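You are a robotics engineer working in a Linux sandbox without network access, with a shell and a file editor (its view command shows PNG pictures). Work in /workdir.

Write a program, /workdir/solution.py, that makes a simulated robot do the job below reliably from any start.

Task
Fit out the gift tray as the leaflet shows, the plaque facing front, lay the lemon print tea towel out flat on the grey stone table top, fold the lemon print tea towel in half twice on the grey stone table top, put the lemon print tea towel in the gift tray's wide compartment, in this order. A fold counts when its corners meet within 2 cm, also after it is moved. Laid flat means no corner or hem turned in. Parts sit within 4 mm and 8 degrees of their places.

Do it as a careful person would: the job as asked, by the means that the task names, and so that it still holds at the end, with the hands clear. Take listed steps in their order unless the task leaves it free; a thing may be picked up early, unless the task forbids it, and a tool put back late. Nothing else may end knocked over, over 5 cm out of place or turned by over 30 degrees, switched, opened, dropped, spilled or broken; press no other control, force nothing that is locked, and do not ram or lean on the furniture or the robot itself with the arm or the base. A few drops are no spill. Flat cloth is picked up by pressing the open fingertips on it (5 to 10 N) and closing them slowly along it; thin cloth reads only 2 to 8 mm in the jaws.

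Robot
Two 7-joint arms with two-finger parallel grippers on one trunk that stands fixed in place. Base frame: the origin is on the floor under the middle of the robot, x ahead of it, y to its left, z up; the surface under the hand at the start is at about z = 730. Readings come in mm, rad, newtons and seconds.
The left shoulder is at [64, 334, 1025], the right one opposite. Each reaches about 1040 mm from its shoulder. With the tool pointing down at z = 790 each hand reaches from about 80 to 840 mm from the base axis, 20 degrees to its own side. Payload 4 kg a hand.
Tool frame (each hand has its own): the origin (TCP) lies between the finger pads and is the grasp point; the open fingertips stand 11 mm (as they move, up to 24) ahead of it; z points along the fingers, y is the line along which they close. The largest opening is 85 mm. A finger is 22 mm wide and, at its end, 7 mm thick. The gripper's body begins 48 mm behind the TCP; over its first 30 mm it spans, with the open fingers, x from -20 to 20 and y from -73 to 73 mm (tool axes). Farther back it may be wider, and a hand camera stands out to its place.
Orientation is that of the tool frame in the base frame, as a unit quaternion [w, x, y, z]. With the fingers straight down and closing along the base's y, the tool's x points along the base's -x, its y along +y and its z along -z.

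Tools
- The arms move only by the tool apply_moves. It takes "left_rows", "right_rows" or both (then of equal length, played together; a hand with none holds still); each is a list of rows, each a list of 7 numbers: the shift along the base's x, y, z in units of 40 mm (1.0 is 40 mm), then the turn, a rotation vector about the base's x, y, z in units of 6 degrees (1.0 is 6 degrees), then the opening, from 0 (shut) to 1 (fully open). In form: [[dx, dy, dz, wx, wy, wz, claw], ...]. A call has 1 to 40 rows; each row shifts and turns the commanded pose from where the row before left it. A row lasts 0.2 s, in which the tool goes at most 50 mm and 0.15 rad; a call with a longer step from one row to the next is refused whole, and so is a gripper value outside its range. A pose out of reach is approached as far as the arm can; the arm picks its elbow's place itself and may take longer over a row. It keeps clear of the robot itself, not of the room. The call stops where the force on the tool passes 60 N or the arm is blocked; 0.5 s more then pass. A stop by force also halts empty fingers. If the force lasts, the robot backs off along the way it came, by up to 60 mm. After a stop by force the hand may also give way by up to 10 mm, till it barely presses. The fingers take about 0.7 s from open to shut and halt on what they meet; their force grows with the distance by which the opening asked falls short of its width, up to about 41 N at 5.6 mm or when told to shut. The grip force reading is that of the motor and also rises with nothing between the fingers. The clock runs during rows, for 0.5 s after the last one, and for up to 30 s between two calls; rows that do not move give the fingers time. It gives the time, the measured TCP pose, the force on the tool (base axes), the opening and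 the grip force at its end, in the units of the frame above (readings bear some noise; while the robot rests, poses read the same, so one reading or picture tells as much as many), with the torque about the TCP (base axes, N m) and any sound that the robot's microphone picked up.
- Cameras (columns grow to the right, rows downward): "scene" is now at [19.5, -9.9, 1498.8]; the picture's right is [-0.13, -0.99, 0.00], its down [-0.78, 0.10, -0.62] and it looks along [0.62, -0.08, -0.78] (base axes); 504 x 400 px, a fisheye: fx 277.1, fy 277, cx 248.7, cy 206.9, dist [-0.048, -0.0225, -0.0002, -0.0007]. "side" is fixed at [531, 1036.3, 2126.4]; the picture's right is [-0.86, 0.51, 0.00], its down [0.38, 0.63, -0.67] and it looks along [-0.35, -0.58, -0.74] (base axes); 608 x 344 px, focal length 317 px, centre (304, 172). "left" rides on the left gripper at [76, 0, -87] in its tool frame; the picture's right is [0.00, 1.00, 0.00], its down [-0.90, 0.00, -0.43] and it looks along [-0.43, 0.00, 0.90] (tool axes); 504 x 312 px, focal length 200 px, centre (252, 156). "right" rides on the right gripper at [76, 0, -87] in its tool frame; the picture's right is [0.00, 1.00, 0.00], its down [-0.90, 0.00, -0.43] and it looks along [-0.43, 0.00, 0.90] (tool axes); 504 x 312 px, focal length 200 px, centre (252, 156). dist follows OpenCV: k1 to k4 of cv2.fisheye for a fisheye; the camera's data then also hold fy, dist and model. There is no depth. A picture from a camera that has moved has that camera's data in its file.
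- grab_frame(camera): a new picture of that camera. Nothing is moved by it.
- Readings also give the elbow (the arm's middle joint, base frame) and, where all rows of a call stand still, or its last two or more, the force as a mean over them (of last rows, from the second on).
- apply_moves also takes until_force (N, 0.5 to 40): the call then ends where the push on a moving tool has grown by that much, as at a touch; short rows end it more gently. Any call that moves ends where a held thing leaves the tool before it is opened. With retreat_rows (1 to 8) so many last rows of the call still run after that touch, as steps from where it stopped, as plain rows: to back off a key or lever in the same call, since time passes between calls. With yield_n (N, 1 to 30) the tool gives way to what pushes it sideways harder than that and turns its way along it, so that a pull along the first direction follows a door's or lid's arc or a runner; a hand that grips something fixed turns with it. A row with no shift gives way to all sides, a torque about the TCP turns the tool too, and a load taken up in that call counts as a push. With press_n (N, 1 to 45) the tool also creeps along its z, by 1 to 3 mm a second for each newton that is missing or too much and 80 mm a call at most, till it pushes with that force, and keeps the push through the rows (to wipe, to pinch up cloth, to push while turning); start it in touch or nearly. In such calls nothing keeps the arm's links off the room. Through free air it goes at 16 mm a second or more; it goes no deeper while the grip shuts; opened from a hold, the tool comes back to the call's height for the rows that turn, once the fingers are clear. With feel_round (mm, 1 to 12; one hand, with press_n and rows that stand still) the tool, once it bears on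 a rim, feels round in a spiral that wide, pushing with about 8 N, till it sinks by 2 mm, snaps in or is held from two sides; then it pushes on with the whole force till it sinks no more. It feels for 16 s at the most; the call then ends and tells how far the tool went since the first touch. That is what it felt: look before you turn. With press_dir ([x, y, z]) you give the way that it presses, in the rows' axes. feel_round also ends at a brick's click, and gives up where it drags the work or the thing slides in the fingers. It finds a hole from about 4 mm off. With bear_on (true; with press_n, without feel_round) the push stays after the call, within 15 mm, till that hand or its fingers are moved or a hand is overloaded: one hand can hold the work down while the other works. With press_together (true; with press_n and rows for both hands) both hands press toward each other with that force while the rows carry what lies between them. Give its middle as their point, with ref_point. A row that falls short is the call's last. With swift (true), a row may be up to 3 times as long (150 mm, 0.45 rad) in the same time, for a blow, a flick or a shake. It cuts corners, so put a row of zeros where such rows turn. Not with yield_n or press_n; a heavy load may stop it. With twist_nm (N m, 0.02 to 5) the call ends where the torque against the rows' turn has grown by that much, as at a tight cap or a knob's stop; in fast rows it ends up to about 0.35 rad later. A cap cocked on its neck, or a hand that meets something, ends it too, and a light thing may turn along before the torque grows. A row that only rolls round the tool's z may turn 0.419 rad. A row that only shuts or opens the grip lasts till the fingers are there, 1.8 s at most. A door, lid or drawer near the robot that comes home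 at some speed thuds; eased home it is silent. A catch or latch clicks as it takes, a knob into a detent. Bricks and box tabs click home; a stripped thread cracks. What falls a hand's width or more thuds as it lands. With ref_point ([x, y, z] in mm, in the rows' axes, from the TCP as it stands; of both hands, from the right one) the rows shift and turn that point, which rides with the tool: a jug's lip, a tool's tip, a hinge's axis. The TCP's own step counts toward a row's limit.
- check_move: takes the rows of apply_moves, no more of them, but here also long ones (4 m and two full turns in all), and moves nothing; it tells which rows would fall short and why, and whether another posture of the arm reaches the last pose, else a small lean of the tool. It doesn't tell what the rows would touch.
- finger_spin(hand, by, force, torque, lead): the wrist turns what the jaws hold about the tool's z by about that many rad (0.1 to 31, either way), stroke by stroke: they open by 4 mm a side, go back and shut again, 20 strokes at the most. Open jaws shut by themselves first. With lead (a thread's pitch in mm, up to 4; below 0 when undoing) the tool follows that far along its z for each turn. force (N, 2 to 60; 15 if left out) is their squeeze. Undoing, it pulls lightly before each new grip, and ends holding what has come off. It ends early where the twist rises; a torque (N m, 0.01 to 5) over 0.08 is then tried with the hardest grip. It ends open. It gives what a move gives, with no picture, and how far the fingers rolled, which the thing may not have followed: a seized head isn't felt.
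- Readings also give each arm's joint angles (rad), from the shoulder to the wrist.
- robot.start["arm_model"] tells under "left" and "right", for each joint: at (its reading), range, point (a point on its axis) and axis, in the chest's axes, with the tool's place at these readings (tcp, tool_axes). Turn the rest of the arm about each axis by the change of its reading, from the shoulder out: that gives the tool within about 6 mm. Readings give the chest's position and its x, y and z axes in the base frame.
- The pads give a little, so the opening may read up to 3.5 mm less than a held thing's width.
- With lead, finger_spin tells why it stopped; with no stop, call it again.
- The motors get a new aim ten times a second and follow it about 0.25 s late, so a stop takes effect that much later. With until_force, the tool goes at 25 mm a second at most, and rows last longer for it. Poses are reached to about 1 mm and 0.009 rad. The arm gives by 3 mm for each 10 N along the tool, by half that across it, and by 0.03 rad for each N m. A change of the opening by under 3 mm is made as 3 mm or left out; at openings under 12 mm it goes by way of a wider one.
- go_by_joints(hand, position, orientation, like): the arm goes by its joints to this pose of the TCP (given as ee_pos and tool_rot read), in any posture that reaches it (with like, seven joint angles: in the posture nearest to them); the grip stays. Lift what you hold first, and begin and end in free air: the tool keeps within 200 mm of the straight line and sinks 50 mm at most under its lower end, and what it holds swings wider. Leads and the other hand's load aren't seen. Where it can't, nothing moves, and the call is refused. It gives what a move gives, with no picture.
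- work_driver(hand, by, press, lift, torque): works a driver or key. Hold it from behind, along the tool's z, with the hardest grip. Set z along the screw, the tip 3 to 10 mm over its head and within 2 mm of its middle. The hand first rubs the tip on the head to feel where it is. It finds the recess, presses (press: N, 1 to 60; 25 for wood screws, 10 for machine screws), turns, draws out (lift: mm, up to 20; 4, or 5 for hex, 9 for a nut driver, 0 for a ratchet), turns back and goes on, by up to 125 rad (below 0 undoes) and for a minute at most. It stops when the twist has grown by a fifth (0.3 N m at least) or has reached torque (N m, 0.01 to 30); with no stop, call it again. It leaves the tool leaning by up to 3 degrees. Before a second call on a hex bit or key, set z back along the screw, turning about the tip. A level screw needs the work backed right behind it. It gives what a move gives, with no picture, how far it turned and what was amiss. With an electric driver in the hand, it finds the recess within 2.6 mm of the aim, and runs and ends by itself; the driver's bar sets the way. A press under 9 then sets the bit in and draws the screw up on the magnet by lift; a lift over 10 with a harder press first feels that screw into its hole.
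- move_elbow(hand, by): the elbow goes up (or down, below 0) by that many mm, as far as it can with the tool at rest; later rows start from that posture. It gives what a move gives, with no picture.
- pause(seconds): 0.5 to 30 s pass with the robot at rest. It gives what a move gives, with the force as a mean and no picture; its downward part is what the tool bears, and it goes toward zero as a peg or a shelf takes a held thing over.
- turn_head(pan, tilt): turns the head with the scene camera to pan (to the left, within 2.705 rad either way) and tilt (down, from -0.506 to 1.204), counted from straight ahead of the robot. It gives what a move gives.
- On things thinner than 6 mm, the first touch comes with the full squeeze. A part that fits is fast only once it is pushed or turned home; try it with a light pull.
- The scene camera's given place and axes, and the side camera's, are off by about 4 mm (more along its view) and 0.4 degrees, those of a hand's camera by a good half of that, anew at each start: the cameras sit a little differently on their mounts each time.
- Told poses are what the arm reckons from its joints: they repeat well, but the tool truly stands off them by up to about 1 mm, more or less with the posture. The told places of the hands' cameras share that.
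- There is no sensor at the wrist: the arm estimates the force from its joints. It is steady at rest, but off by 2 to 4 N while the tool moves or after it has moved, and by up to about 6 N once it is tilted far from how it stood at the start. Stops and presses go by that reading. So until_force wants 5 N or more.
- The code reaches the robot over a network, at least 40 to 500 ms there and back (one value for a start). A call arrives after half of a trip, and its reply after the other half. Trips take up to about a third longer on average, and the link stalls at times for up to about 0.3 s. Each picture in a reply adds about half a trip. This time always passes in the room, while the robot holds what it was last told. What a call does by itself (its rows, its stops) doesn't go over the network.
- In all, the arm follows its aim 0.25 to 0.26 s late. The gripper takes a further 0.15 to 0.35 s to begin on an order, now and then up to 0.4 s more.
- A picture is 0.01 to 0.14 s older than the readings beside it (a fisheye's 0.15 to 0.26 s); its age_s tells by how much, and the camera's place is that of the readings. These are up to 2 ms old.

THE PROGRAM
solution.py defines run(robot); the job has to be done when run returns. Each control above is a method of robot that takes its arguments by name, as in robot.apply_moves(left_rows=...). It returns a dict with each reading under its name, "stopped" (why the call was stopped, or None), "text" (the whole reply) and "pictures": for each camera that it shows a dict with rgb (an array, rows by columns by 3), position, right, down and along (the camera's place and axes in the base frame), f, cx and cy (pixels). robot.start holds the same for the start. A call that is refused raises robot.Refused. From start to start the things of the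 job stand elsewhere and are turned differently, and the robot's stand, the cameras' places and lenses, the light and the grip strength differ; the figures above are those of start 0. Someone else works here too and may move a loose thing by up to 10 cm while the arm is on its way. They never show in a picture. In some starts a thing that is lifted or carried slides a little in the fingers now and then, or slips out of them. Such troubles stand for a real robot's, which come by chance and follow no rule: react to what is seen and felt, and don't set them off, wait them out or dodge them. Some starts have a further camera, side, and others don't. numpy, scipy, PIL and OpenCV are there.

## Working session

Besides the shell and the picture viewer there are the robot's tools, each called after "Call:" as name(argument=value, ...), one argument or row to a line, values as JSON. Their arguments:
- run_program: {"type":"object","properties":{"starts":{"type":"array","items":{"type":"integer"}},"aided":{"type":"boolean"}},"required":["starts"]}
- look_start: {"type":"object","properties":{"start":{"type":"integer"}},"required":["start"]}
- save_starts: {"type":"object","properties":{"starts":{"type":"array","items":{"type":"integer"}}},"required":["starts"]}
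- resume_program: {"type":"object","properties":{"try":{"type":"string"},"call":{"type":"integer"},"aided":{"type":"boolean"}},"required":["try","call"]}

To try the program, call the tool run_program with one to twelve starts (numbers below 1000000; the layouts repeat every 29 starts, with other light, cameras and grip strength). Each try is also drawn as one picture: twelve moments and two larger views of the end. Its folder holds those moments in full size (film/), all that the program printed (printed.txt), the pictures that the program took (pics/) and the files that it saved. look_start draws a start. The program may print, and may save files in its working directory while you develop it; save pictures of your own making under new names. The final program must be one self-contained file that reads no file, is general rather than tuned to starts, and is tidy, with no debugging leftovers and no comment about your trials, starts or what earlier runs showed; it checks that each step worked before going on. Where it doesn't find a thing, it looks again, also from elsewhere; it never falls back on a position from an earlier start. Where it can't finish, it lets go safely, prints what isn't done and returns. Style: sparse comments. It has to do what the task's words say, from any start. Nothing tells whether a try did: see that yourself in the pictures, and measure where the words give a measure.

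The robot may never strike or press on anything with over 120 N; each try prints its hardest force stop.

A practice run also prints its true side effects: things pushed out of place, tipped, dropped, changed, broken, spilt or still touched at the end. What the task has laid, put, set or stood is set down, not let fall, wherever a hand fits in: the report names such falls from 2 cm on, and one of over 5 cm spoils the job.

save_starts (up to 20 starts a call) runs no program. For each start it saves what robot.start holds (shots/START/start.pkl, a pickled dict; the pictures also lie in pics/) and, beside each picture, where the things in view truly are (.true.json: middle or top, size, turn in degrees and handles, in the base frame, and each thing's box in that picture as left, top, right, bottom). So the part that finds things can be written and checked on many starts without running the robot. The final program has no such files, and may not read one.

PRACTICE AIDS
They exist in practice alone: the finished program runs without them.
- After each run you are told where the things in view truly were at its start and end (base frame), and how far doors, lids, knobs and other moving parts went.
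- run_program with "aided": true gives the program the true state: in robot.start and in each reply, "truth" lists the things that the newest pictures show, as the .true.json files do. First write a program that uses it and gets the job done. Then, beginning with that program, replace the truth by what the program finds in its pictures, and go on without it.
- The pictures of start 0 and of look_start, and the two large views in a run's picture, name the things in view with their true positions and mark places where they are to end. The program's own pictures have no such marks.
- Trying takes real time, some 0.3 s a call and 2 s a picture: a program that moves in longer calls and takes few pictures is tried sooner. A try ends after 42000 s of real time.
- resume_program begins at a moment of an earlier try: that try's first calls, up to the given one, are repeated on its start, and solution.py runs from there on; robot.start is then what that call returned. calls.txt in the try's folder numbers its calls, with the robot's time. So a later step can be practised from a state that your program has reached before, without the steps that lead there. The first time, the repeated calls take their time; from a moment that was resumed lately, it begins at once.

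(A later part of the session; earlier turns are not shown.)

```bash
cd /workdir && cat src/i_fitter.py && cat build.py exp_head.py exp_tray.py exp_towel.py x5.py x6.py
```

```text
PITCHES = np.arange(-80, 81, 10)
AHEAD, PLAY = 10.0, 9.0
CARRY_HEIGHT = 150.0


class Holds:
    """What each way for a hand to hold a part in one place costs, by pitch and by the side of the camera."""

    def __init__(self, mover, part, place, h=FITS):
        self.part, self.place, self.hand = part, place, h
        self.sides = np.arange(0, 360, 15 if part.round else 90)
        self.costs = np.full((len(PITCHES), len(self.sides)), np.inf)
        low = [name for name in mover.solids if name not in ("room", "leaflet")]
        for i, j in np.ndindex(self.costs.shape):
            p, R = self.pose(i, j)
            opening = part.across(self.sides[j]) + PLAY
            if opening < JAW and R[2, 2] < -0.55 and mover.arm[h].strain(p, R) < 1:
                points, radii = mover.arm[h].balls(p, R, opening)
                if (points[:, 2] - radii).min() > mover.floor() + 1:
                    self.costs[i, j] = mover.cost(h, p, R, opening, (part.name,), (0, 80), 5) + (PITCHES[i] / 70) ** 2
            if np.isfinite(self.costs[i, j]):
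                self.costs[i, j] += 3 * max(0, 1 - mover.clearance(h, p, R, opening, low) / 18) ** 2 + 8 * R[2, 1] ** 2

    def pose(self, i, j, place=None, held=AHEAD * UP):
        place = place or self.place
        R = place.R @ tool(self.sides[j], PITCHES[i])
        return place.out(self.part.grip) - R @ held, R


class Carry:
    """The best way to take a part from one place to another: a pitch, and a side at either end."""

    def __init__(self, source, target, extra=0.0):
        self.source, self.target, self.part, self.hand = source, target, source.part, source.hand
        costs = source.costs[:, :, None] + target.costs[:, None, :]
        if not self.part.round:
            period = 180 if self.part is DIVIDER else 360
            costs += np.where((source.sides[:, None] - target.sides) % period, np.inf, 4 * (source.sides % 180 == 0))
        self.cost = costs.min() + extra
        self.pitch, self.first, self.last = np.unravel_index(costs.argmin(), costs.shape)
        self.across = self.part.across(source.sides[self.first])
        self.held = AHEAD * UP

    def start(self, place=None):
        return self.source.pose(self.pitch, self.first, place)

    def end(self, place=None):
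        return self.target.pose(self.pitch, self.last, place, self.held)


class Fitter(Finder):
    """Brings the parts to their seats."""

    def settle(self, h, p, R):
        """Takes out what the arm falls short of a pose."""
        self.go(h, p, R)
        for _ in range(2):
            if not self.there(h, p, R, 0.7, 0.3):
                self.go(h, self.aim[h][0] + 0.9 * (p - self.pos(h)), R @ self.rot(h).T @ self.aim[h][1])

    def bench(self, part, h):
        """A free spot, in the tray or on the board, at which a part is set down to be taken anew."""
        others = [each.name for each in PARTS if each is not part]
        if h == FITS:
            spots = [self.tray.out([-44, y, TRAY_FLOOR]) for y in (0, -55, 55)]
        else:
            spots = [self.board.out([56, y, BOARD_TOP]) for y in (0, -45, 45)]
        return max(spots, key=lambda spot: min(self.room(spot + 20 * UP, others), 60))

    def detours(self, source, seat):
        """Carries to the bench. A part that lies with its foot toward the arm may first have to be laid the other way round."""
        part, h = source.part, source.hand
        spot = self.bench(part, h)
        for yaw in [0] if part.round else self.tray.yaw + np.array([-37, 37]) if part is DIVIDER else range(0, 360, 20):
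            place = part.resting(spot, yaw)
            if part is not PLAQUE or place.R[:, 0] @ direction(self.arm[FITS].azimuth(spot)) < 0.4:
                yield Carry(source, Holds(self, part, place, h), Carry(Holds(self, part, place), seat).cost + 2 + 2 * (h != FITS))
        if part.round and source.place.tilt > 30 and norm(source.place.origin - spot) > 45:
            yield Carry(source, Holds(self, part, part.resting(spot, self.arm[FITS].azimuth(spot) + 180, True), h), seat.costs.min() + 7)

    def plan(self, part):
        place, seat = self.places[part], Holds(self, part, self.seat(part))
        source = Holds(self, part, place)
        carries = [Carry(source, seat, 0 if place.tilt < 3 else np.inf)]
        if carries[0].cost > 2:
            carries += self.detours(source, seat)
            if part is not DIVIDER and self.table.into(place.origin)[1] > 100:
                carries += self.detours(Holds(self, part, place, other(FITS)), seat)
        best = min(carries, key=lambda carry: carry.cost)
        if best.cost == np.inf:
            raise Trouble(f"the {part.name} cannot be reached")
        return best, best.target is seat

    def sighted(self, carry, opening):
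        """Looks at the part from close by, just before it is taken."""
        h, part, place = carry.hand, carry.part, carry.source.place
        p, R = carry.start()
        if part is PLAQUE:
            pic = self.look(h, place.origin, 190, place.yaw + 180 + np.array([0, 20, -20, 40, -40]), 52)
        elif unit(place.origin - p - R @ (CAMERA_AT - 40 * UP))[2] > -0.35:
            pic = self.look(h, place.origin, 190)
        else:
            self.travel(h, p + R @ ([40, 0, -125] if part is DIVIDER else [0, 0, -40]), R, self.floor() + CARRY_HEIGHT, opening)
            pic = self.frame(h)
        place = self.confirmed(pic, part, place, 20 if part is DIVIDER else 9)
        if place is None:
            raise Trouble(f"the {part.name} is not where it was")
        return self.centred(pic, place) if part is DIVIDER else place

    def pick(self, carry):
        h, part, across = carry.hand, carry.part, carry.across
        opening = across + max([PLAY] + [w for w in (14, 22) if self.clearance(h, *carry.start(), across + w, (part.name,)) > 3])
        place = self.sighted(carry, opening if part.round else JAW)
        p, R = carry.start(place)
        if not self.there(h, p - 40 * R[:, 2], R, 15, 20) or not part.round:
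            self.travel(h, p - 50 * R[:, 2], R, self.floor() + CARRY_HEIGHT, opening)
        self.settle(h, p - 32 * R[:, 2], R)
        if self.touch(h, self.aim[h][0] + 32 * R[:, 2], 12):
            raise Trouble(f"the fingers meet something at the {part.name}")
        self.grip(h, max(across - 9, 0))
        if not max(across - 8, 0.8) < self.width(h) < across + 4:
            raise Trouble(f"the {part.name} is not in the fingers")
        p, R = self.pose(h)
        self.load[h] = (place.out(part.corners) - p) @ R
        carry.held = (place.out(part.grip) - p) @ R * [1, 0, 1]
        del self.solids[part.name]
        self.go(h, self.aim[h][0] + 24 * UP, step=12)

    def hover(self, h, p, R):
        width = self.width(h)
        self.travel(h, p, R, self.floor() + CARRY_HEIGHT)
        if self.width(h) < width - 2.5:
            raise Slipped("the part is no longer in the fingers")

    def release(self, h):
        self.aim[h] = self.aim[h] if self.there(h, *self.aim[h], 3) else self.pose(h)
        self.load.pop(h, None)
        self.grip(h, min(self.width(h) + PLAY + 1, JAW))
        p, R = self.aim[h]
        self.move({h: [(p - 34 * R[:, 2], R), (p - 34 * R[:, 2] + 30 * UP, R)]}, step=18)

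    def set_down(self, carry, place):
        p, R = carry.end(place)
        self.hover(carry.hand, p + 18 * UP, R)
        self.touch(carry.hand, p - 4 * UP, 6)
        self.release(carry.hand)
        self.note(carry.part, place)

    def insert(self, carry):
        """Lowers the part into its seat, a plate with a slight stir that lets both its ends in; tells whether it went down."""
        part = carry.part
        p, R = carry.end(self.seat(part))
        self.hover(FITS, p + (part.depth + 45) * UP, R)
        if not self.follow_tray(self.frame(FITS)):
            self.find_tray()
            p, R = carry.end(self.seat(part))
            self.hover(FITS, p + (part.depth + 45) * UP, R)
        p, R = carry.end(self.seat(part))
        self.settle(FITS, p + (part.depth + 7) * UP, R)
        (top, R), claw = self.aim[FITS], self.claw[FITS]
        stir = [] if part.round else [top + 1.6 * direction(50 * k) - (6 + k / 2) * UP for k in range(15)] + [top - 14 * UP]
        self.move({FITS: [(q, R) for q in stir + [top - (part.depth + 11) * UP]]}, until_force=7)
        if self.pos(FITS)[2] > p[2] + 3:
            feel = {"feel_round": 3} if self.pos(FITS)[2] > p[2] + 7 else {}
            self.play({FITS: [(*self.aim[FITS], claw)] * 5}, press_n=14, press_dir=[0, 0, -1], **feel)
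        return self.pos(FITS)[2] < p[2] + 4.5

    def is_near_seat(self, part, mm, degrees):
        place = self.places[part]
        return norm(place.origin - self.seat(part).origin) < mm and min(place.tilt, 180 - place.tilt * (part is DIVIDER)) < degrees

    def is_seated(self, part):
        yaws = self.tray.yaw + np.array([0, 20, -20, 180, 160, 200, 40, -40, 140, 220, 90, -90])
        pic = self.look(FITS, self.tray.out([80, -15 * (part is PLAQUE), INSERT_TOP]), 250, yaws, 36)
        if not self.follow_tray(pic):
            pic = self.find_tray()
        return self.confirmed(pic, part, self.seat(part), 12 if part is DIVIDER else 5) is not None

    def advance(self, part):
        """Takes a part to its seat, or to where it can be taken better; tells whether it is seated."""
        carry, final = self.plan(part)
        if carry.hand != FITS:
            self.park(FITS)
        self.pick(carry)
        if not final:
            self.set_down(carry, carry.target.place)
        elif any(self.insert(carry) for attempt in range(2)) or part is not DIVIDER:
            self.release(FITS)
            self.note(part, self.seat(part))
            if not self.is_seated(part):
                raise Trouble(f"the {part.name} does not sit right")
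            return True
        else:
            self.set_down(carry, part.resting(self.bench(part, FITS), self.tray.yaw + 37))
        return False

    def clear_hands(self):
        for h in HANDS:
            if h in self.load or self.pos(h)[2] < self.floor() + 90:
                self.release(h)
        if self.arm["left"].azimuth(self.pos("left")) < 50:
            self.park("left", 55)

    def fit(self, part):
        last = None if part in self.places else self.board.origin
        for attempt in range(10):
            try:
                if last is not None:
                    self.locate(part, last)
                    if self.is_near_seat(part, 6, 20) and (self.is_seated(part) or self.is_near_seat(part, 4, 8)):
                        return
                if self.advance(part):
                    return
                last = None
            except Lost:
                raise
            except Trouble:
                held = [self.pos(h) for h in self.load]
                last = held[0] if held else self.places.get(part, self.board).origin
            self.clear_hands()
        raise Trouble(f"the {part.name} is not in its place")

    def fit_out(self):
        pic = self.survey()
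        self.note(DIVIDER, self.board.inner([60, 0, BOARD_TOP + 23]))
        self.note(PLAQUE, self.board.inner([-27.6, 121.5, BOARD_TOP + 30], -90))
        for k, part in enumerate(PARTS):
            self.take_stock(self.find_board() if k else pic, PARTS[k:])
            self.fit(part)
"""build.py EXP [RUN CALL]: solution.py from src + dev wrappers; embeds the state of RUN at CALL for a resume"""
import sys,glob,pickle,base64
txt=''.join(open(f).read() for f in sorted(glob.glob('src/[a-y]_*.py')))
state=None
if len(sys.argv)>2:
    from t8 import *
    run,call=sys.argv[2],int(sys.argv[3]); s=int(run.split('start')[1].split('_')[0]); Lg=pickle.load(open(f'runs/{run}/log.pkl','rb'))[:call]
    state=next((e[2]['state'] for e in Lg[::-1] if 'state' in e[2]),None)
    if state is None:
        g=world(s%29); f=lambda p:(p.origin.tolist(),p.yaw); _,F=replay(run,Seer); o=[o for o in F if o[0]=='right'][-4]; prep(g,o)
        state=dict(table=f(g.table),tray=f(g.tray),board=f(g.board),leaflet=f(plc(LF[s%29])),mount=[0]*6,grey={'right':g.grey['right'].tolist()})
    st=start(s%29); state['start']={k:st[k] for k in ('arm_model','chest position','left_joint angles','right_joint angles')}; state['s']=s
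txt+='\nSTATE=%r\n'%(state,)
open('solution.py','w').write(txt+''.join(open(f).read() for f in ('exp_head.py','exp_tray.py','exp_towel.py',sys.argv[1])))
import time,pickle
LOG=[]; TRUTH={}
_call=Rig.call
OUT=open('out.txt','w')
def P(*a): print(*a,file=OUT,flush=True)
def call(self,name,**a):
    t=time.time(); r=_call(self,name,**a)
    for o in r.get('truth') or []: TRUTH[o['name']]=o
    LOG.append((name,a,{k:v for k,v in r.items() if k!='pictures'},time.time()-t))
    if name=='grab_frame': pickle.dump(LOG,open('log.pkl','wb'))
    odd=[l[:130] for l in r['text'].split('\n') if 'short' in l or ('stopped' in l and 'as was asked' not in l)]
    if odd and name!='check_move': P('  !',len(LOG),odd)
    return r
Rig.call=call
def thing(g,n):
    for o in g.robot.start.get('truth') or []: TRUTH.setdefault(o['name'],o)
    for t in TRUTH.values():
        if n in t['name']: return t
NAMES={'divider':'tray divider','plaque':'gift plaque','candle':'citrus candle','green cup':'green gift cup','yellow cup':'yellow gift cup','blue cup':'blue gift cup'}
def err(a,b): return np.r_[b.into(a.origin)[:2],wrap(a.yaw-b.yaw)].round(1).tolist() if a is not None else None
def plc(o): return Place(at(o['centre'],730),o['yaw'])
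def true_place(g,part):
    o=thing(g,NAMES[part.name]); return Place(o['centre'],o['yaw']-(90 if part is PLAQUE else 0),o['tilt'] if o['tilt']>10 else 0)
def L(v,n=1): return np.round(v,n).tolist()
T0=time.time()
def guarded(f):
    def run(robot):
        try: f(robot)
        except Exception:
            import traceback; P(traceback.format_exc()[-450:])
        pickle.dump(LOG,open('log.pkl','wb'))
    return run
def tdiff(g,part,pl):
    o=thing(g,NAMES[part.name])
    if pl is None or o is None: return None
    d=pl.into(o['centre']) if not part.round else np.array(o['centre'])-pl.origin
    return '%s%s'%(L(d),' tilt%d/%.0f'%(o['tilt'],pl.tilt) if o['tilt']>2 or pl.tilt>2 else '')
def tag(*t): LOG[-1][2]['tag']=tuple((x.origin,x.R) if isinstance(x,Place) else x for x in t)
class TrayDev:
    def take_stock(s,pic,parts):
        LOG[-1][2]['mount']=s.mount; super().take_stock(pic,parts); bad=[p.name for p in parts if p not in s.places or thing(s,NAMES[p.name]) and norm(s.places[p].origin-thing(s,NAMES[p.name])['centre'])>5]
        if bad: P('stock',bad)
    def plan(s,part):
        c,f=super().plan(part); P(part.name,c.hand[0],'cost %.1f'%c.cost,PITCHES[c.pitch],'w%.0f'%c.across,'seat' if f else 'bench%.0f'%c.target.place.tilt,'c%d'%len(LOG)); return c,f
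    def confirmed(s,pic,part,place,*a):
        tag('near',part.name,place); r=super().confirmed(pic,part,place,*a)
        if r is None: f,sc=s.fitted([pic],part,place); P('    unconfirmed %.2f'%sc,L(f.origin-place.origin),'true',tdiff(s,part,place))
        return r
    def sighted(s,c,o):
        r=super().sighted(c,o); P('    see',tdiff(s,c.part,r)); return r
    def insert(s,c):
        n=len(LOG); r=super().insert(c); P('    down',r,L(s.pos('right')[2]-c.end()[0][2]),[k for e in LOG[n:] for k in('press_n','feel_round') if k in e[1]]); return r
    def is_seated(s,part):
        r=super().is_seated(part); tag('after',part.name); o=thing(s,NAMES[part.name])
        P('    seated',r,*((L(plc(thing(s,'wooden gift')).into(o['centre'])-part.seat),o['tilt']) if o else ())); return r
    def peer(s,part,place,eye):
        r=super().peer(part,place,eye); tag('peer',part.name,place,eye); P('    peer %.2f'%r[1],tdiff(s,part,r[0])); return r
    def advance(s,part):
        try: return super().advance(part)
        except Trouble as e: P('    TROUBLE',str(e)[4:],'c%d'%len(LOG),L(s.table.into(s.pos('right')),0),s.width('right')); raise
def tw(g): return thing(g,'towel')
def cor(g): return np.array(tw(g)['own_corners'])
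T0=time.time()
def say(g,m):
    P('%s c=%d t=%.0f r=%.0f'%(m,len(LOG),g.now['time'],time.time()-T0),(g.table.into(cor(g))).round().astype(int).tolist(),tw(g)['lies_open'],g.width('left'),g.width('right'))
def show_cloth(c,extra=()):
    im=np.clip(c.colour*150,0,255).astype(np.uint8)[...,::-1].copy(); im[~c.seen]//=3
    ix=lambda p:tuple(int(v) for v in np.round(c.sheet.index(p)[::-1]))
    for p,h in zip(c.outline,c.hemmed):
        if not h: cv2.circle(im,ix(p),1,(255,0,255),-1)
    for n in c.tips: cv2.circle(im,ix(n.tip),7,(0,0,255) if n.true else (255,255,255),2)
    for p in extra: cv2.drawMarker(im,ix(np.array(p)),(0,0,0),cv2.MARKER_TILTED_CROSS,9,1)
    return im
def calls():
    return len(LOG)
class Dev(TrayDev,Folder):
    n=0; im=None
    def frame(s,c):
        r=super().frame(c); f=lambda p:(p.origin.tolist(),p.yaw)
        if getattr(s,'towel',0): LOG[-1][2]['state']=dict(table=f(s.table),tray=f(s.tray),board=f(s.board),leaflet=f(s.leaflet),pack=s.pack and f(s.pack),mount=s.mount.tolist(),grey={k:v.tolist() for k,v in s.grey.items()})
        return r
    def save(s):
        k=int(np.clip(s.last.sheet.index(s.last.middle)[1]-204,0,s.im.shape[1]-407)); cv2.imwrite('cloth_%02d.png'%s.n,s.im[:400,k:k+407][::-1,::-1])
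    def cloth_seen(s,*a,**k):
        c=super().cloth_seen(*a,**k); s.n+=1; s.last=c; s.im=show_cloth(c,cor(s)); s.save()
        q=c.corners; say(s,'S%d%s a=%.2f n=%d'%(s.n,a[0][0],c.area/LONG/SHORT,len(q))+(' %s %s hem=%.2f'%([round(norm(a.tip-b.tip)) for a,b in zip(q,q[1:]+q[:1])],[round(c.blunt(k)) for k in q],c.hemmed.mean()) if len(q)==4 else ''))
        return c
    def pinch(s,poses,*a,**k):
        for h,pose in poses.items() if s.im is not None else ():
            tip=pose[0]+TIP*pose[1][:,2]; ix=lambda p:tuple(int(v) for v in np.round(s.last.sheet.index(p)[::-1]))
            o=(a[0] if a else PINCH)/2+3
            for e in (o,-o): cv2.line(s.im,ix(tip+e*pose[1][:,1]-11*unit(at(pose[1][:,0],0))),ix(tip+e*pose[1][:,1]+11*unit(at(pose[1][:,0],0))),(255,0,0) if h=='left' else (0,0,0),3)
            s.save()
        w=super().pinch(poses,*a,**k); P('   pinch',*['%s %s/%.0f'%(h,s.width(h),s.now[h+'_grasp_force']) for h in poses]); return w
    def slide(s,name,a,b,*k):
        n=len(LOG); tr=lambda:plc(thing(s,'wooden gift' if name=='tray' else 'cup board')); e0=err(a,tr()); r=super().slide(name,a,b,*k)
        P('   slid',name,'seen',e0,round(norm(a.origin-b.origin)),round(wrap(b.yaw-a.yaw)),'F',max(round(norm(e[2].get(h+'_contact_force',0))) for e in LOG[n:] for h in HANDS),'MISS'*(r is a)); return r
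    def carry(s,ways,*a,**k):
        r=super().carry(ways,*a,**k)
        if k: P('   stretched',[s.width(h) for h in ways],'%.0f'%norm(s.tip('left')-s.tip('right')),'taut' if r else '')
        return r
    def lay_anew(s,line,lift):
        P('   lay flap %.0f cost %.1f span %.0f yaw %.0f swing %.0f'%(line.flap,line.cost,norm(np.subtract(*line.ends)),wrap(lift.place.yaw-s.table.yaw),lift.swing)); super().lay_anew(line,lift)
    def put_down(s):
        import traceback; P('   put_down',traceback.format_exc().split('\n')[-2][11:]); super().put_down()
def gaps(g):
    c=cor(g); return sorted(round(norm(c[i]-c[j])) for i in range(4) for j in range(i))
class Again:
    def __init__(s,robot):
        s.r=robot; s.start=dict(robot.start); s.start.update(robot.pause(seconds=0.5)); now=dict(s.start); s.start.update(STATE['start']); s.now=now
        s.start['pictures']={'scene':{'position':np.array([20,0,1499.])}}; s.start['truth']=robot.start.get('truth')
    def __getattr__(s,k): return getattr(s.r,k)
def resumed(robot,cls=Dev):
    r=Again(robot); g=cls(r); g.now.update(r.now); S=STATE
    g.set_table(Place(*S['table'])); g.set_tray(Place(*S['tray'])); g.set_board(Place(*S['board'])); g.leaflet=Place(*S['leaflet'])
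    g.solids["leaflet"]=[easel(g.leaflet,(-215,-104,-50),(215,96,270),26)]; g.mount=np.array(S['mount'],float); g.grey={k:np.array(v) for k,v in S['grey'].items()}
    g.towel=1; g.pack=S.get('pack') and Place(*S['pack'])
    for p in PARTS: g.note(p,g.seat(p))
    return g
class X(Dev):
    snap=False
    def carry(s,ways,*a,**k):
        if not s.snap: return super().carry(ways,*a,**k)
        w=next(iter(ways.values())); n=max(i for i in range(1,len(w)) if norm(w[i][0]-w[i-1][0])<.01)
        s.gaze(np.mean([x[n][0] for x in ways.values()],0)-100*UP)
        super().carry({h:x[:n-2] for h,x in ways.items()},*a,**k); s.frame('scene'); say(s,'HANG')
        r=super().carry({h:x[n:] for h,x in ways.items()},*a,**k); s.frame('scene'); s.frame('right'); say(s,'LAID'); return r
    def pinch(s,poses,*a,**k):
        r=super().pinch(poses,*a,**k)
        if s.snap>1:
            for h in poses: s.frame(h)
            P('   SNAP',a[0],k,len(LOG))
        return r
@guarded
def run(robot):
    g=X(robot); v=int(abs(robot.start['left_ee_pos'][0])*10+abs(robot.start['right_ee_pos'][1])*10)
    try: g.fit_out()
    except Trouble as e: P('TRAY FAILED',e); g.clear_hands()
    P('DONE t',g.now['time'],'real %.0f'%(time.time()-T0)); P('TOWEL'); home=g.board
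    g.shift_board(g.table.inner([625,g.table.into(home.origin)[1],0],-90)); g.choose_bed(); t0=g.now['time']
    while True:
        cloth=g.view_bed()
        if cloth.lies_flat() or time.time()-T0>3400: break
        try:
            plans=g.plans(cloth)
            if plans: g.lay_anew(*plans[0][1:])
            elif time.time()-T0>2900: break
            else: P('  open'); g.open_up(cloth)
        except Trouble: g.put_down()
    P('SPREAD',cloth.lies_flat(),round(g.now['time']-t0))
    tray=g.tray
    if cloth.area<0.85*LONG*SHORT:
        g.shift_tray(g.serving_place()); g.shift_tray(tray); return
    g.snap=1
    g.first_fold(cloth); cloth=g.view_bed(g.fold_place().origin,380); P('FOLD1',cloth.box()[1].round(),gaps(g))
    g.snap=2
    g.second_fold(cloth,[(74,46,85,60),(46,74,85,60)][v%2]); cloth=g.view_bed(g.fold_place().origin,300); P('FOLD2',cloth.box()[1].round(),gaps(g))
    A,G,B=dict(tries=((66,4.5),(66,4.5),(55,0))),dict(tries=((55,0),(55,0),(66,4.5))),dict(depth=32.,tries=((38,4.5),(27,0)))
    order=[(A,G),(G,A),(B,A)][v//2%3]; path=lambda hang:[(-160,hang+55)]+g.drape(-160,hang-80,hang)
    if time.time()-T0<4000:
        try: r=g.move_pack(cloth,[g.fold_place()],path,**order[0])
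        except Trouble: g.put_down(); r=None
        cloth=g.view_bed(g.fold_place().origin,300); P('RELAY',r,cloth.box()[1].round(),gaps(g))
    else: order=order[::-1]
    g.shift_tray(g.serving_place()); cloth=g.view_bed(g.fold_place().origin,300)
    r=g.put_in_tray(cloth,**order[1]); g.wait('left')
    g.look('right',g.tray.out([-46,0,0]),300); say(g,'END'); P('TRAY',r,gaps(g))
    g.shift_tray(tray); g.shift_board(home); say(g,'HOME')
def snaps(g,m=''):
    for h in HANDS: g.frame(h)
    say(g,m); P('   ',gaps(g),tw(g)['top_z'])
class X(Dev):
    def lay_pack(s,*a): snaps(s,'held'); super().lay_pack(*a); snaps(s,'up')
    def carry(s,ways,*a,**k):
        super().carry(ways,*a,**k)
        if len(ways['left'])>3: snaps(s,'laid')
@guarded
def run(robot):
    g=resumed(robot,X); cloth=g.view_bed(g.bed.origin,380); g.pack=Place(cloth.middle,90)
    g.second_fold(cloth); g.shift_tray(g.serving_place()); P('tray',err(g.tray,plc(thing(g,'wooden gift'))))
    cloth=g.view_bed(g.pack.origin,300); P('FOLD2',cloth.box()[1].round())
    g.put_in_tray(cloth); g.wait('left'); g.look('right',g.tray.out([-46,0,0]),300); P(L(g.tray.into(cor(g)),0),L(g.tray.into(tw(g)['corners']),0))
```

```bash
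cd /workdir && cat src/g_scene.py src/e_see.py && cat cloths.py t8.py cm.py last.py cl.py ed.py
```

```text
LEVEL = 730.0
TABLE_DEEP, TABLE_HALF = 800.0, 600.0
TABLE_EDGES = np.vstack([edge([0, -560, 0], [0, 560, 0], [-1, 0, 0], 29), edge([30, TABLE_HALF, 0], [700, TABLE_HALF, 0], [0, 1, 0], 16)])
LEAFLET_EDGES = np.vstack([edge([-195, -96, 3], [195, -96, 3], [0, -135, -262], 10),
                           edge([-210, -85, 24], [-210, 20, 228], [-1, 0, 0], 8), edge([210, -85, 24], [210, 20, 228], [1, 0, 0], 6)])
BOARD_HALF, BOARD_TOP = np.array([85.0, 140.0]), 8.0
BOARD_EDGES = rectangle(6 * UP, BOARD_HALF, (22, 14))
TRAY_FLOOR, INSERT_TOP, TRAY_TOP = 6.0, 18.0, 36.0
RINGS = {"blue": (100, -98), "yellow": (100, -40), "green": (100, 18), "orange": (100, 76)}
RING_RADIUS = 23.2
SLOT, GROOVES = (100, 116), (54, 0)
TRAY_EDGES = np.vstack([np.r_[at(ring, INSERT_TOP) + RING_RADIUS * direction(a), -direction(a)]
                        for ring in RINGS.values() for a in range(0, 360, 10)])
HUES = {"blue": (238, 42, 0.18), "green": (115, 42, 0.18), "yellow": (53, 13, 0.4), "orange": (29, 12, 0.66),
        "wood": (27, 14, 0.25)}


def likeness(colour, name, saturation=None):
    """From 0 to 1: how much each pixel has the named colour."""
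    if name == "brown":
        r, g, b = np.moveaxis(np.log(cv2.GaussianBlur(colour, (0, 0), 0.8) + 0.03), -1, 0)
        return ramp(r - g, 0.09, 0.21) * ramp(r - 2 * g + b - 0.06 * np.maximum(r, -1), -0.04, 0.04) * ramp(g - b, -0.04, 0.04)
    hue, width, least = HUES[name]
    least = saturation or least
    hsv = cv2.cvtColor(colour, cv2.COLOR_RGB2HSV)
    return ramp(-abs(wrap(hsv[..., 0] - hue)), -1.2 * width, -0.8 * width) * ramp(hsv[..., 1], least - 0.1, least + 0.1)


def stone(colour):
    light, yellow, red = tints(colour)
    return ramp(-np.hypot(yellow, 3 * red), -0.45, -0.08) * ramp(light, 0.35, 0.8)


def remounted(pic, mount):
    """The picture with its camera shifted (mm) and turned (degrees) in its own axes."""
    axes = np.array([pic["right"], pic["down"], pic["along"]])
    right, down, along = Rotation.from_rotvec(np.radians(mount[3:])).as_matrix() @ axes
    return dict(pic, position=pic["position"] + mount[:3] @ axes, right=right, down=down, along=along)


class Surveyor(Seer):
    """Finds the table and what stands on it."""

    def __init__(self, robot):
        super().__init__(robot)
        self.table = Place([250, -250, LEVEL], 0)
        self.tray = self.board = None
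        self.mount = np.zeros(6)

    def frame(self, camera):
        pic = super().frame(camera)
        return remounted(pic, self.mount) if camera == "right" else pic

    def gaze(self, target):
        line = target - self.robot.start["pictures"]["scene"]["position"]
        self.call("turn_head", pan=float(np.radians(heading(line))), tilt=float(min(np.arctan2(-line[2], norm(line[:2])), 1.2)))
        return self.frame("scene")

    def table_in(self, pics):
        views, base = [(pic, stone(pic["colour"])) for pic in pics], Place(LEVEL * UP, 0)
        guesses = grid_of(np.arange(100, 450, 25), np.arange(-750, 400, 25), np.arange(-21, 22, 3))
        guess = best_of(contrast(views, base, TABLE_EDGES[::2], 35), guesses)
        guess, _ = climb(contrast(views, base, TABLE_EDGES, 16), guess, (12, 12, 1.5), 2)
        place, _, fits = snapped(views, Place(at(guess, LEVEL), guess[2]), TABLE_EDGES, (24, 14))
        return place if min(fits.any(0)[:29].sum(), fits.any(0)[29:].sum()) > 5 else None

    def set_table(self, place):
        """The table stands in a corner of the room; in front of it, the side wall has a door."""
        self.table = place
        self.solids["room"] = [box(place, (-2000, -1500, -800), (2000, -TABLE_HALF, 2000)),
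                               box(place, (-2000, -1500, -800), (-80, 160 - TABLE_HALF, 2000)),
                               box(place, (TABLE_DEEP - 40, -1500, -800), (2000, 2000, 2000))]

    def leaflet_in(self, pics):
        views = [(pic, np.log(np.clip(ndimage.grey_closing(pic["colour"][..., 0], 5), 0.7, 2))) for pic in pics]
        guesses = grid_of(np.arange(420, 721, 20), np.arange(-440, 441, 20), np.arange(-130, -49, 8))
        guess = best_of(contrast(views, self.table, LEAFLET_EDGES, 18), guesses)
        guess, _ = climb(contrast(views, self.table, LEAFLET_EDGES, 14), guess, (8, 8, 3), 1)
        guess, score = climb(contrast(views, self.table, LEAFLET_EDGES, 7), guess, (6, 6, 2), 2)
        return Place(self.table.out(at(guess, 0)), self.table.yaw + guess[2]), score

    def tray_in(self, pic):
        """Looks for the row of coloured rings; a ring with its part in it counts half."""
        middle = on_level(pic, [pic["cx"], 0.75 * pic["cy"]], self.floor())
        sheet = Sheet(Place(middle, 0), (-330, -330), (330, 330), 3)
        colour, seen = sheet.draw([pic], INSERT_TOP)
        radius = 3 * np.hypot(*np.mgrid[-11:12, -11:12])
        ring, around = abs(radius - 19.5) < 3.5, abs(radius - 29) < 3.5
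        maps = [cv2.filter2D(likeness(colour, name, 0.35) * seen, -1, ring / ring.sum() - around / around.sum()) for name in RINGS]
        maps = [np.minimum(m, 0.6) * cv2.filter2D(stone(colour) * seen, -1, around / around.sum()) for m in maps]
        best = (-np.inf,)
        for yaw in range(0, 360, 2):
            shifts = Place([0, 0, 0], yaw).out([at(ring, 0) for ring in RINGS.values()]) / sheet.step
            total = sum(np.roll(m, -np.round(shift[:2]).astype(int), (0, 1)) for m, shift in zip(maps, shifts))
            best = max(best, (total.max(), total.argmax(), yaw))
        return self.tray_near(pic, Place(sheet.point(np.unravel_index(best[1], seen.shape)), best[2]))

    def tray_near(self, pic, place):
        return snapped([(pic, pic["colour"].min(-1))], place, TRAY_EDGES, (7, 5, 4))

    def board_in(self, pic):
        sheet = Sheet(self.table, (5, 15 - TABLE_HALF), (TABLE_DEEP - 10, TABLE_HALF - 20), 3)
        colour, seen = sheet.draw([pic], BOARD_TOP)
        seen &= self.room(sheet.points + UP, ("tray", "leaflet")) > 60
        for saturation in (0.25, 0.15):
            for blob in blobs(closed(opened((likeness(colour, "wood", saturation) > 0.5) & seen, 2), 4), 2000)[:1]:
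                views, middle = [(pic, likeness(pic["colour"], "wood", saturation))], Place(sheet.points[blob].mean(0), self.table.yaw)
                guesses = grid_of(np.arange(-42, 43, 7), np.arange(-42, 43, 7), np.arange(-180, 0, 4))
                guess = best_of(contrast(views, middle, BOARD_EDGES[::2], 9), guesses)
                place, _, fits = snapped(views, Place(middle.out(at(guess, 0)), middle.yaw + guess[2]), BOARD_EDGES, (14, 8))
                if fits.mean() > 0.4:
                    return place
        return None

    def set_tray(self, place):
        self.tray = place
        blocks = [((-150, -138), (150, 138), TRAY_FLOOR), ((58, -138), (150, 138), INSERT_TOP),
                  ((-150, -138), (-142, 138), TRAY_TOP), ((142, -138), (150, 138), TRAY_TOP),
                  ((-150, -138), (150, -130), TRAY_TOP), ((-150, 130), (150, 138), TRAY_TOP)]
        self.solids["tray"] = [box(place, (*low, -50), (*high, top)) for low, high, top in blocks]

    def follow_tray(self, pic):
        """Tells whether the tray shows about where it was."""
        place, _, fits = self.tray_near(pic, self.tray)
        if fits.mean() > 0.3:
            self.set_tray(place)
        return fits.mean() > 0.3

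    def set_board(self, place):
        self.board = place
        blocks = [(-BOARD_HALF, BOARD_HALF, BOARD_TOP), ((46, -112), (74, -84), 20), ((46, 84), (74, 112), 20),
                  ((-66, 108), (10, 136), 20)]
        self.solids["board"] = [box(place, (*low, -50), (*high, top)) for low, high, top in blocks]

    def overview(self, v, u=220, yaw=0, h="right"):
        yaws = self.table.yaw + yaw + np.array([0, -15, 15, -30, 30, -45, 45, -60, 60])
        return self.look(h, self.table.out([u, v, 0]), 400, yaws, 12)

    def find_tray(self):
        first = -380 if self.tray is None else max(self.table.into(self.tray.origin)[1], -380)
        for v, u in ((first, 190), (-300, 300), (0, 220), (380, 220)):
            pic = self.overview(v, u)
            place, _, fits = self.tray_in(pic)
            if fits.mean() > (0.6 if self.tray is None else 0.3):
                self.set_tray(place)
                return pic
        raise Trouble("the tray is not to be seen")

    def find_board(self):
        for v, u, yaw in ((385, 190, 85), (300, 280, 60), (0, 220, 0), (-380, 220, 0)):
            pic = self.overview(v, u, yaw)
            place = self.board_in(pic) or self.board
            if place:
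                self.set_board(place)
                return pic
        raise Trouble("the board with the parts is not to be seen")

    def survey(self):
        """Gives a picture of the board."""
        self.park("left", 55)
        scenes = []
        for pan in (-20, 0, -45):
            scenes.append(self.gaze(at(560 * direction(pan), LEVEL)))
            table = self.table_in(scenes)
            if table:
                break
        else:
            raise Trouble("the table is not to be seen")
        self.set_table(table)
        pics = [self.find_tray()]
        scenes.append(self.gaze(table.out([400, -150, 0])))
        pics.append(self.find_board())
        scenes.append(self.frame("scene"))
        self.set_table(snapped([(pic, stone(pic["colour"])) for pic in pics], table, TABLE_EDGES, (30, 12, 8))[0])
        self.leaflet = self.leaflet_in(scenes)[0]
        self.solids["leaflet"] = [easel(self.leaflet, (-215, -104, -50), (215, 96, 270), 26)]
        self.calibrate(pics[0])
        pic = remounted(pics[1], self.mount)
        self.set_board(self.board_in(pic) or self.board)
        return pic

    def calibrate(self, overview):
        """Learns how the right camera sits on its mount by looking at the rings with the hand turned several ways."""
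        p, pics = self.tray.out([45, 0, 125]), [overview]
        yaws = sorted(self.tray.yaw + np.arange(0, 360, 90), key=lambda yaw: wrap(yaw - self.arm["right"].azimuth(p)))
        for yaw in yaws:
            if self.cost("right", p, tool(yaw), JAW) < 2.5:
                self.travel("right", p, tool(yaw))
                pics.append(self.frame("right"))
        marks, rings = [], TRAY_EDGES[:, :3] + RING_RADIUS * TRAY_EDGES[:, 3:]
        for pic in pics:
            _, points, fits = self.tray_in(pic)
            marks.append((pic, project(pic, points[fits]), rings[fits[0]]))

        def misses(x):
            tray = self.tray.inner(at(x[6:8], 0), x[8])
            spots = [on_level(remounted(pic, x[:6]), uv, self.floor() + INSERT_TOP) - tray.out(ring) for pic, uv, ring in marks]
            return np.r_[np.linalg.norm(np.vstack(spots), axis=1) - RING_RADIUS - x[9], x[:3] / 3, x[3:6] * 3, x[9] * 3]
        x = least_squares(misses, np.zeros(10), loss="soft_l1").x
        self.mount = x[:6]
        self.set_tray(self.tray.inner(at(x[6:8], 0), x[8]))


class Sheet:
    """A level grid for pictures drawn from straight above."""

    def __init__(self, place, low, high, step):
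        self.place, self.low, self.step = place, np.array(low, float), step
        a, b = np.meshgrid(*(np.arange(low[i], high[i], step) for i in (0, 1)), indexing="ij")
        self.points = place.out(np.stack([a, b, 0 * a], -1))

    def index(self, p):
        return (self.place.into(p)[..., :2] - self.low) / self.step

    def point(self, index):
        flat = np.asarray(index, float) * self.step + self.low
        return self.place.out(np.concatenate([flat, 0 * flat[..., :1]], -1))

    def sample(self, image, p):
        index = self.index(p)
        values = ndimage.map_coordinates(np.asarray(image, np.float32), index.reshape(-1, 2).T, order=1)
        return values.reshape(index.shape[:-1])

    def glare(self, colour):
        return cv2.GaussianBlur(colour[..., 2], (0, 0), 16 / self.step)

    def draw(self, pics, height=0.0):
        """Colours at this height, each from the picture that shows the spot best, and where there are any."""
        points = self.points + height * UP
        colour, best = np.ones(points.shape, np.float32), np.zeros(points.shape[:2])
        for pic in pics:
            uv = project(pic, points).astype(np.float32)
            line = pic["position"] - points
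            far = np.linalg.norm(line, axis=-1)
            worth = cv2.remap(pic["free"], uv[..., 0], uv[..., 1], cv2.INTER_NEAREST) * (line[..., 2] / far) ** 2 / far
            seen = cv2.remap(pic["colour"], uv[..., 0], uv[..., 1], cv2.INTER_CUBIC, borderMode=cv2.BORDER_REPLICATE)
            if len(pics) > 1:
                worth /= 1 + 60 * np.maximum(self.glare(seen) - 1.08, 0)
            colour[worth > best] = seen[worth > best]
            best = np.maximum(best, worth)
        return np.maximum(colour, 0.01), best > 0


def pixels(pic):
    rows, columns = pic["rgb"].shape[:2]
    return np.stack(np.meshgrid(np.arange(columns), np.arange(rows)), -1)


def free_of(pic, points, radii):
    """The pixels that none of these spheres cover."""
    small = rays(pic, pixels(pic)[1::3, 1::3])
    small /= np.linalg.norm(small, axis=-1, keepdims=True)
    line = points - pic["position"]
    far = np.linalg.norm(line, axis=-1)
    outside = far > radii + 12
    reach = np.cos(np.arcsin(radii[outside] / far[outside]))
    free = ~(small @ (line / far[:, None])[outside].T > reach).any(-1)
    free = cv2.erode(free.astype(np.uint8), np.ones((3, 3)))
    return cv2.resize(free, pic["rgb"].shape[1::-1], interpolation=cv2.INTER_NEAREST)


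def grey_of(rgb):
    """The commonest nearly grey colour among these pixels."""
    rgb = rgb[(rgb.min(-1) > 40) & (rgb.max(-1) < 250)].astype(float)
    cast = np.log(rgb[:, [0, 2]] / rgb[:, [1]])
    middle = np.zeros(2)
    for radius in (0.22, 0.12, 0.07, 0.05):
        near = np.linalg.norm(cast - middle, axis=1) < radius
        if near.sum() < 50:
            return np.full(3, 150.0)
        middle = np.median(cast[near], 0)
    return np.median(rgb[near], 0)


def tints(colour, blur=0.0):
    """How light, how much more yellow than blue, and how much more red than green."""
    r, g, b = np.moveaxis(cv2.GaussianBlur(colour, (0, 0), blur) if blur else colour, -1, 0)
    light = (r + g + b) / 3
    return light, ((r + g) / 2 - b) / (light + 0.05), (r - g) / (r + g + 0.1)


def disc(radius):
    r = max(int(round(radius)), 1)
    return cv2.getStructuringElement(cv2.MORPH_ELLIPSE, (2 * r + 1, 2 * r + 1))


def opened(mask, radius):
    return cv2.morphologyEx(mask.astype(np.uint8), cv2.MORPH_OPEN, disc(radius)) > 0


def closed(mask, radius):
    return cv2.morphologyEx(mask.astype(np.uint8), cv2.MORPH_CLOSE, disc(radius)) > 0


def near(mask, pixels_off):
    return cv2.distanceTransform((~mask).astype(np.uint8), cv2.DIST_L2, 5) <= pixels_off


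def blobs(mask, least=1):
    """The connected parts of a mask, the largest first."""
    labels, _ = ndimage.label(mask)
    sizes = np.bincount(labels.ravel())[1:]
    return [labels == i + 1 for i in np.argsort(-sizes)[:25] if sizes[i] >= least]


class Seer(Mover):
    """Adds to each picture its colours relative to the table's grey, and what the arms leave free."""

    def __init__(self, robot):
        super().__init__(robot)
        self.grey = {}

    def prepared(self, camera, pic):
        pic = dict(pic)
        for key in ("position", "right", "down", "along"):
            pic[key] = np.array(pic[key], float)
        points, radii = [], []
        for h in HANDS:
            (p, R), hand = self.pose(h), hand_balls(self.width(h))
            hand = hand[(hand[:, 2] > -90) | (h != camera)]
            points.append(hand[:, :3] @ R.T + p)
            radii.append(hand[:, 3] + (2 if h == camera else 8))
            if h != camera:
                joints = [p - HAND_LENGTH * R[:, 2], self.now[h + "_elbow"], self.arm[h].shoulder]
                points += [np.linspace(a, b, 12) for a, b in zip(joints, joints[1:])]
                radii.append(np.full(24, 58.0))
        pic["free"] = free_of(pic, np.vstack(points), np.concatenate(radii))
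        spots = on_level(pic, pixels(pic)[::3, ::3], self.floor())
        bare = (box(self.table, (20, -570, -5), (600, 570, 5))(spots) < 0) & (self.room(spots + UP) > 20)
        rgb = pic["rgb"][::3, ::3][bare & (pic["free"][::3, ::3] > 0)]
        if camera not in self.grey:
            self.grey[camera] = grey_of(rgb)
        colour = rgb / self.grey[camera]
        grey = colour[np.ptp(colour, axis=1) < 0.07 * colour[:, 1], 1]
        level = np.median(grey) if len(grey) > 500 else 1.0
        pic["colour"] = (pic["rgb"] / self.grey[camera] / level).astype(np.float32)
        return pic

    def frame(self, camera):
        return self.prepared(camera, super().frame(camera))
from t8 import *
import re
def cloths(run,sel=None):
    """(n, g, cloth, true corners) for each cloth view of a run"""
    s=int(run.split('start')[1].split('_')[0]); g,F=replay(run,Folder); L=pickle.load(open(f'runs/{run}/log.pkl','rb')); idx=[i+1 for i,e in enumerate(L) if e[0]=='grab_frame']
    for n,h,c in re.findall(r'S(\d+)([lr]) .*? c=(\d+)',open(f'runs/{run}/out.txt').read()):
        if sel and int(n) not in sel: continue
        j=idx.index(int(c)); S=L[int(c)-1][2]['state']; js=[j]
        while len(js)<3 and F[js[0]-1][0][0]==h and all(e[0]!='apply_moves' or list(e[1])==[F[j][0]+'_rows'] and e[2][F[j][0]+'_ee_pos'][2]>870 for e in L[idx[js[0]-1]:idx[js[0]]]) and idx[js[0]]-idx[js[0]-1]<4: js.insert(0,js[0]-1)
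        g.set_table(Place(*S['table'])); g.set_tray(Place(*S['tray'])); g.set_board(Place(*S['board'])); g.solids["leaflet"]=[easel(Place(*S['leaflet']),(-215,-104,-50),(215,96,270),26)]
        g.grey={k:np.array(v) for k,v in S['grey'].items()}
        pics=[unburnt(remounted(prep(g,F[k]),np.array(S['mount'])*(h=='r'))) for k in js]; g.aim={x:g.pose(x) for x in HANDS}; g.pics=pics
        sheet=Sheet(g.table,(-40,-340),(620,640),1.5); allowed=(g.room(sheet.points+2*UP)>0)|(g.table.into(sheet.points)[...,0]<1)
        T=[t for e in L[:int(c)] for t in e[2].get('truth') or [] if 'towel' in t['name']]
        yield int(n),g,Cloth(sheet,*sheet.draw(pics,3),allowed),np.array(T[-1]['own_corners']) if T else []
def show(c,tc=(),half=190,scale=1):
    im=np.clip(c.colour*150,0,255).astype(np.uint8)[...,::-1].copy(); im[~c.seen]//=3; ix=lambda p:tuple(int(v) for v in np.round(c.sheet.index(p)[::-1]))
    for p,h in zip(c.outline,c.hemmed):
        if not h: cv2.circle(im,ix(p),1,(255,0,255),-1)
    for n in c.tips: cv2.circle(im,ix(n.tip),7,(0,0,255) if n.true else (255,255,255),1)
    for p in tc: cv2.drawMarker(im,ix(p),(0,0,0),cv2.MARKER_TILTED_CROSS,9,1)
    return im,ix,lambda im:cv2.resize(cv2.getRectSubPix(im,(2*half,int(1.6*half)),tuple(map(float,ix(c.box()[0].origin))))[::-1,::-1],None,fx=scale,fy=scale,interpolation=cv2.INTER_AREA)
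from lib import *
import time
LF=pickle.load(open('leaflets.pkl','rb'))
def world(s,cls=Fitter):
    g=cls(Still(start(s))); T=truth(s); g.set_table(tbl(s)); g.set_tray(plc(T['wooden gift tray'])); g.set_board(plc(T['cup board']))
    g.solids['leaflet']=[easel(plc(LF[s]) if s in LF else g.table.inner([600,-290,0],-90),(-215,-104,-50),(215,96,270),26)]
    for p in PARTS:
        o=T[NAMES[p.name]]; g.note(p,Place(o['centre'],o['yaw']-(90 if p is PLAQUE else 0),p.lying if o['tilt']>10 else 0))
    return g
if __name__=='__main__':
  for s in range(29):
    g=world(s); txt=[]; t0=time.time()
    for p in PARTS:
        t=''
        for k in range(4):
            try: c,f=g.plan(p)
            except Trouble: t+='NONE'; break
            t+='%s%.1f@%d%s%s>'%('L' if c.hand=='left' else '',c.cost,PITCHES[c.pitch],'W' if c.across==60 else '','ly' if c.target.place.tilt>1 else ''); g.note(p,c.target.place)
            if f: break
        g.note(p,g.seat(p)); txt.append(t[:-1] if t.count('>')>1 or c.cost>1 or 'NONE' in t else '.')
    print(s,' '.join(txt))
import sys,glob,cv2,numpy as np
from mont import mont
run,scale,cols=sys.argv[1],float(sys.argv[2]),int(sys.argv[3]); ims=[];lab=[]
for s in sys.argv[4:]:
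    s,_,sel=s.partition(':')
    fs=sorted(glob.glob(f'runs/{run}_start{s}/cloth_*.png'))
    if sel: fs=[f for f in fs if int(f[-6:-4]) in eval('['+sel+']')]
    for k in range(len(fs) if sel else -(-len(fs)//cols)*cols):
        im=cv2.imread(fs[k]) if k<len(fs) else np.zeros((400,407,3),np.uint8)
        ims.append(cv2.resize(im,None,fx=scale,fy=scale,interpolation=cv2.INTER_AREA)); lab.append(f'{s}/{fs[k][-6:-4]}' if k<len(fs) else '')
cv2.imwrite('v/b.png',mont(ims,cols,lab))
"""last.py [cols scale]: log and fingertip zooms of the newest run"""
import sys,glob,cv2,os,subprocess
from mont import mont
d=sorted(glob.glob('runs/0*'))[-1]; print(d,subprocess.getoutput('date +%H:%M')); print(''.join(l[:170].rstrip().replace(', ',',')+'\n' for l in open(d+'/out.txt')))
fs=sorted([f for f in glob.glob(d+'/pics/*.png') if not os.path.basename(f).startswith('000')],key=lambda f:int(os.path.basename(f).split('_')[0]))[int(sys.argv[3]) if len(sys.argv)>3 else 1:]
sc=float(sys.argv[2]); crop=lambda f:cv2.imread(f)[115:285,142:362] if 'scene' in f else cv2.imread(f)[100:270,142:362]
cv2.imwrite('v/a.png',mont([cv2.resize(crop(f),None,fx=sc,fy=sc,interpolation=cv2.INTER_CUBIC) for f in fs],int(sys.argv[1]),[os.path.basename(f)[:5] for f in fs]))
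import pickle,sys,glob
d=glob.glob('runs/'+sys.argv[1]+'*')[0]; a,b=int(sys.argv[2]),int(sys.argv[3]); H=sys.argv[4:] or ['right']
L=pickle.load(open(d+'/log.pkl','rb'))
for i,(n,A,r,t) in enumerate(L[a-1:b],a):
    if n!='grab_frame': print(i,n[:5],[k[:6] for k in A],len(A.get('right_rows',A.get('left_rows',[]))),r['time'],'r%.0f'%t,*[(r[h+'_ee_pos'],r[h+'_gripper_width'],r[h+'_grasp_force'],r[h+'_contact_force']) for h in H],(r['stopped'] or '')[8:60])
def sub(f,a,b):
    f='/workdir/'+f; t=open(f).read(); assert t.count(a)==1,(f,a,t.count(a)); open(f,'w').write(t.replace(a,b))
def cut(f,a,z,b):
    """replace from a up to (not including) z"""
    f='/workdir/'+f; t=open(f).read(); assert t.count(a)==1,(f,a,t.count(a)); i=t.index(a); j=t.index(z,i+len(a)) if z else len(t); open(f,'w').write(t[:i]+b+t[j:])
```

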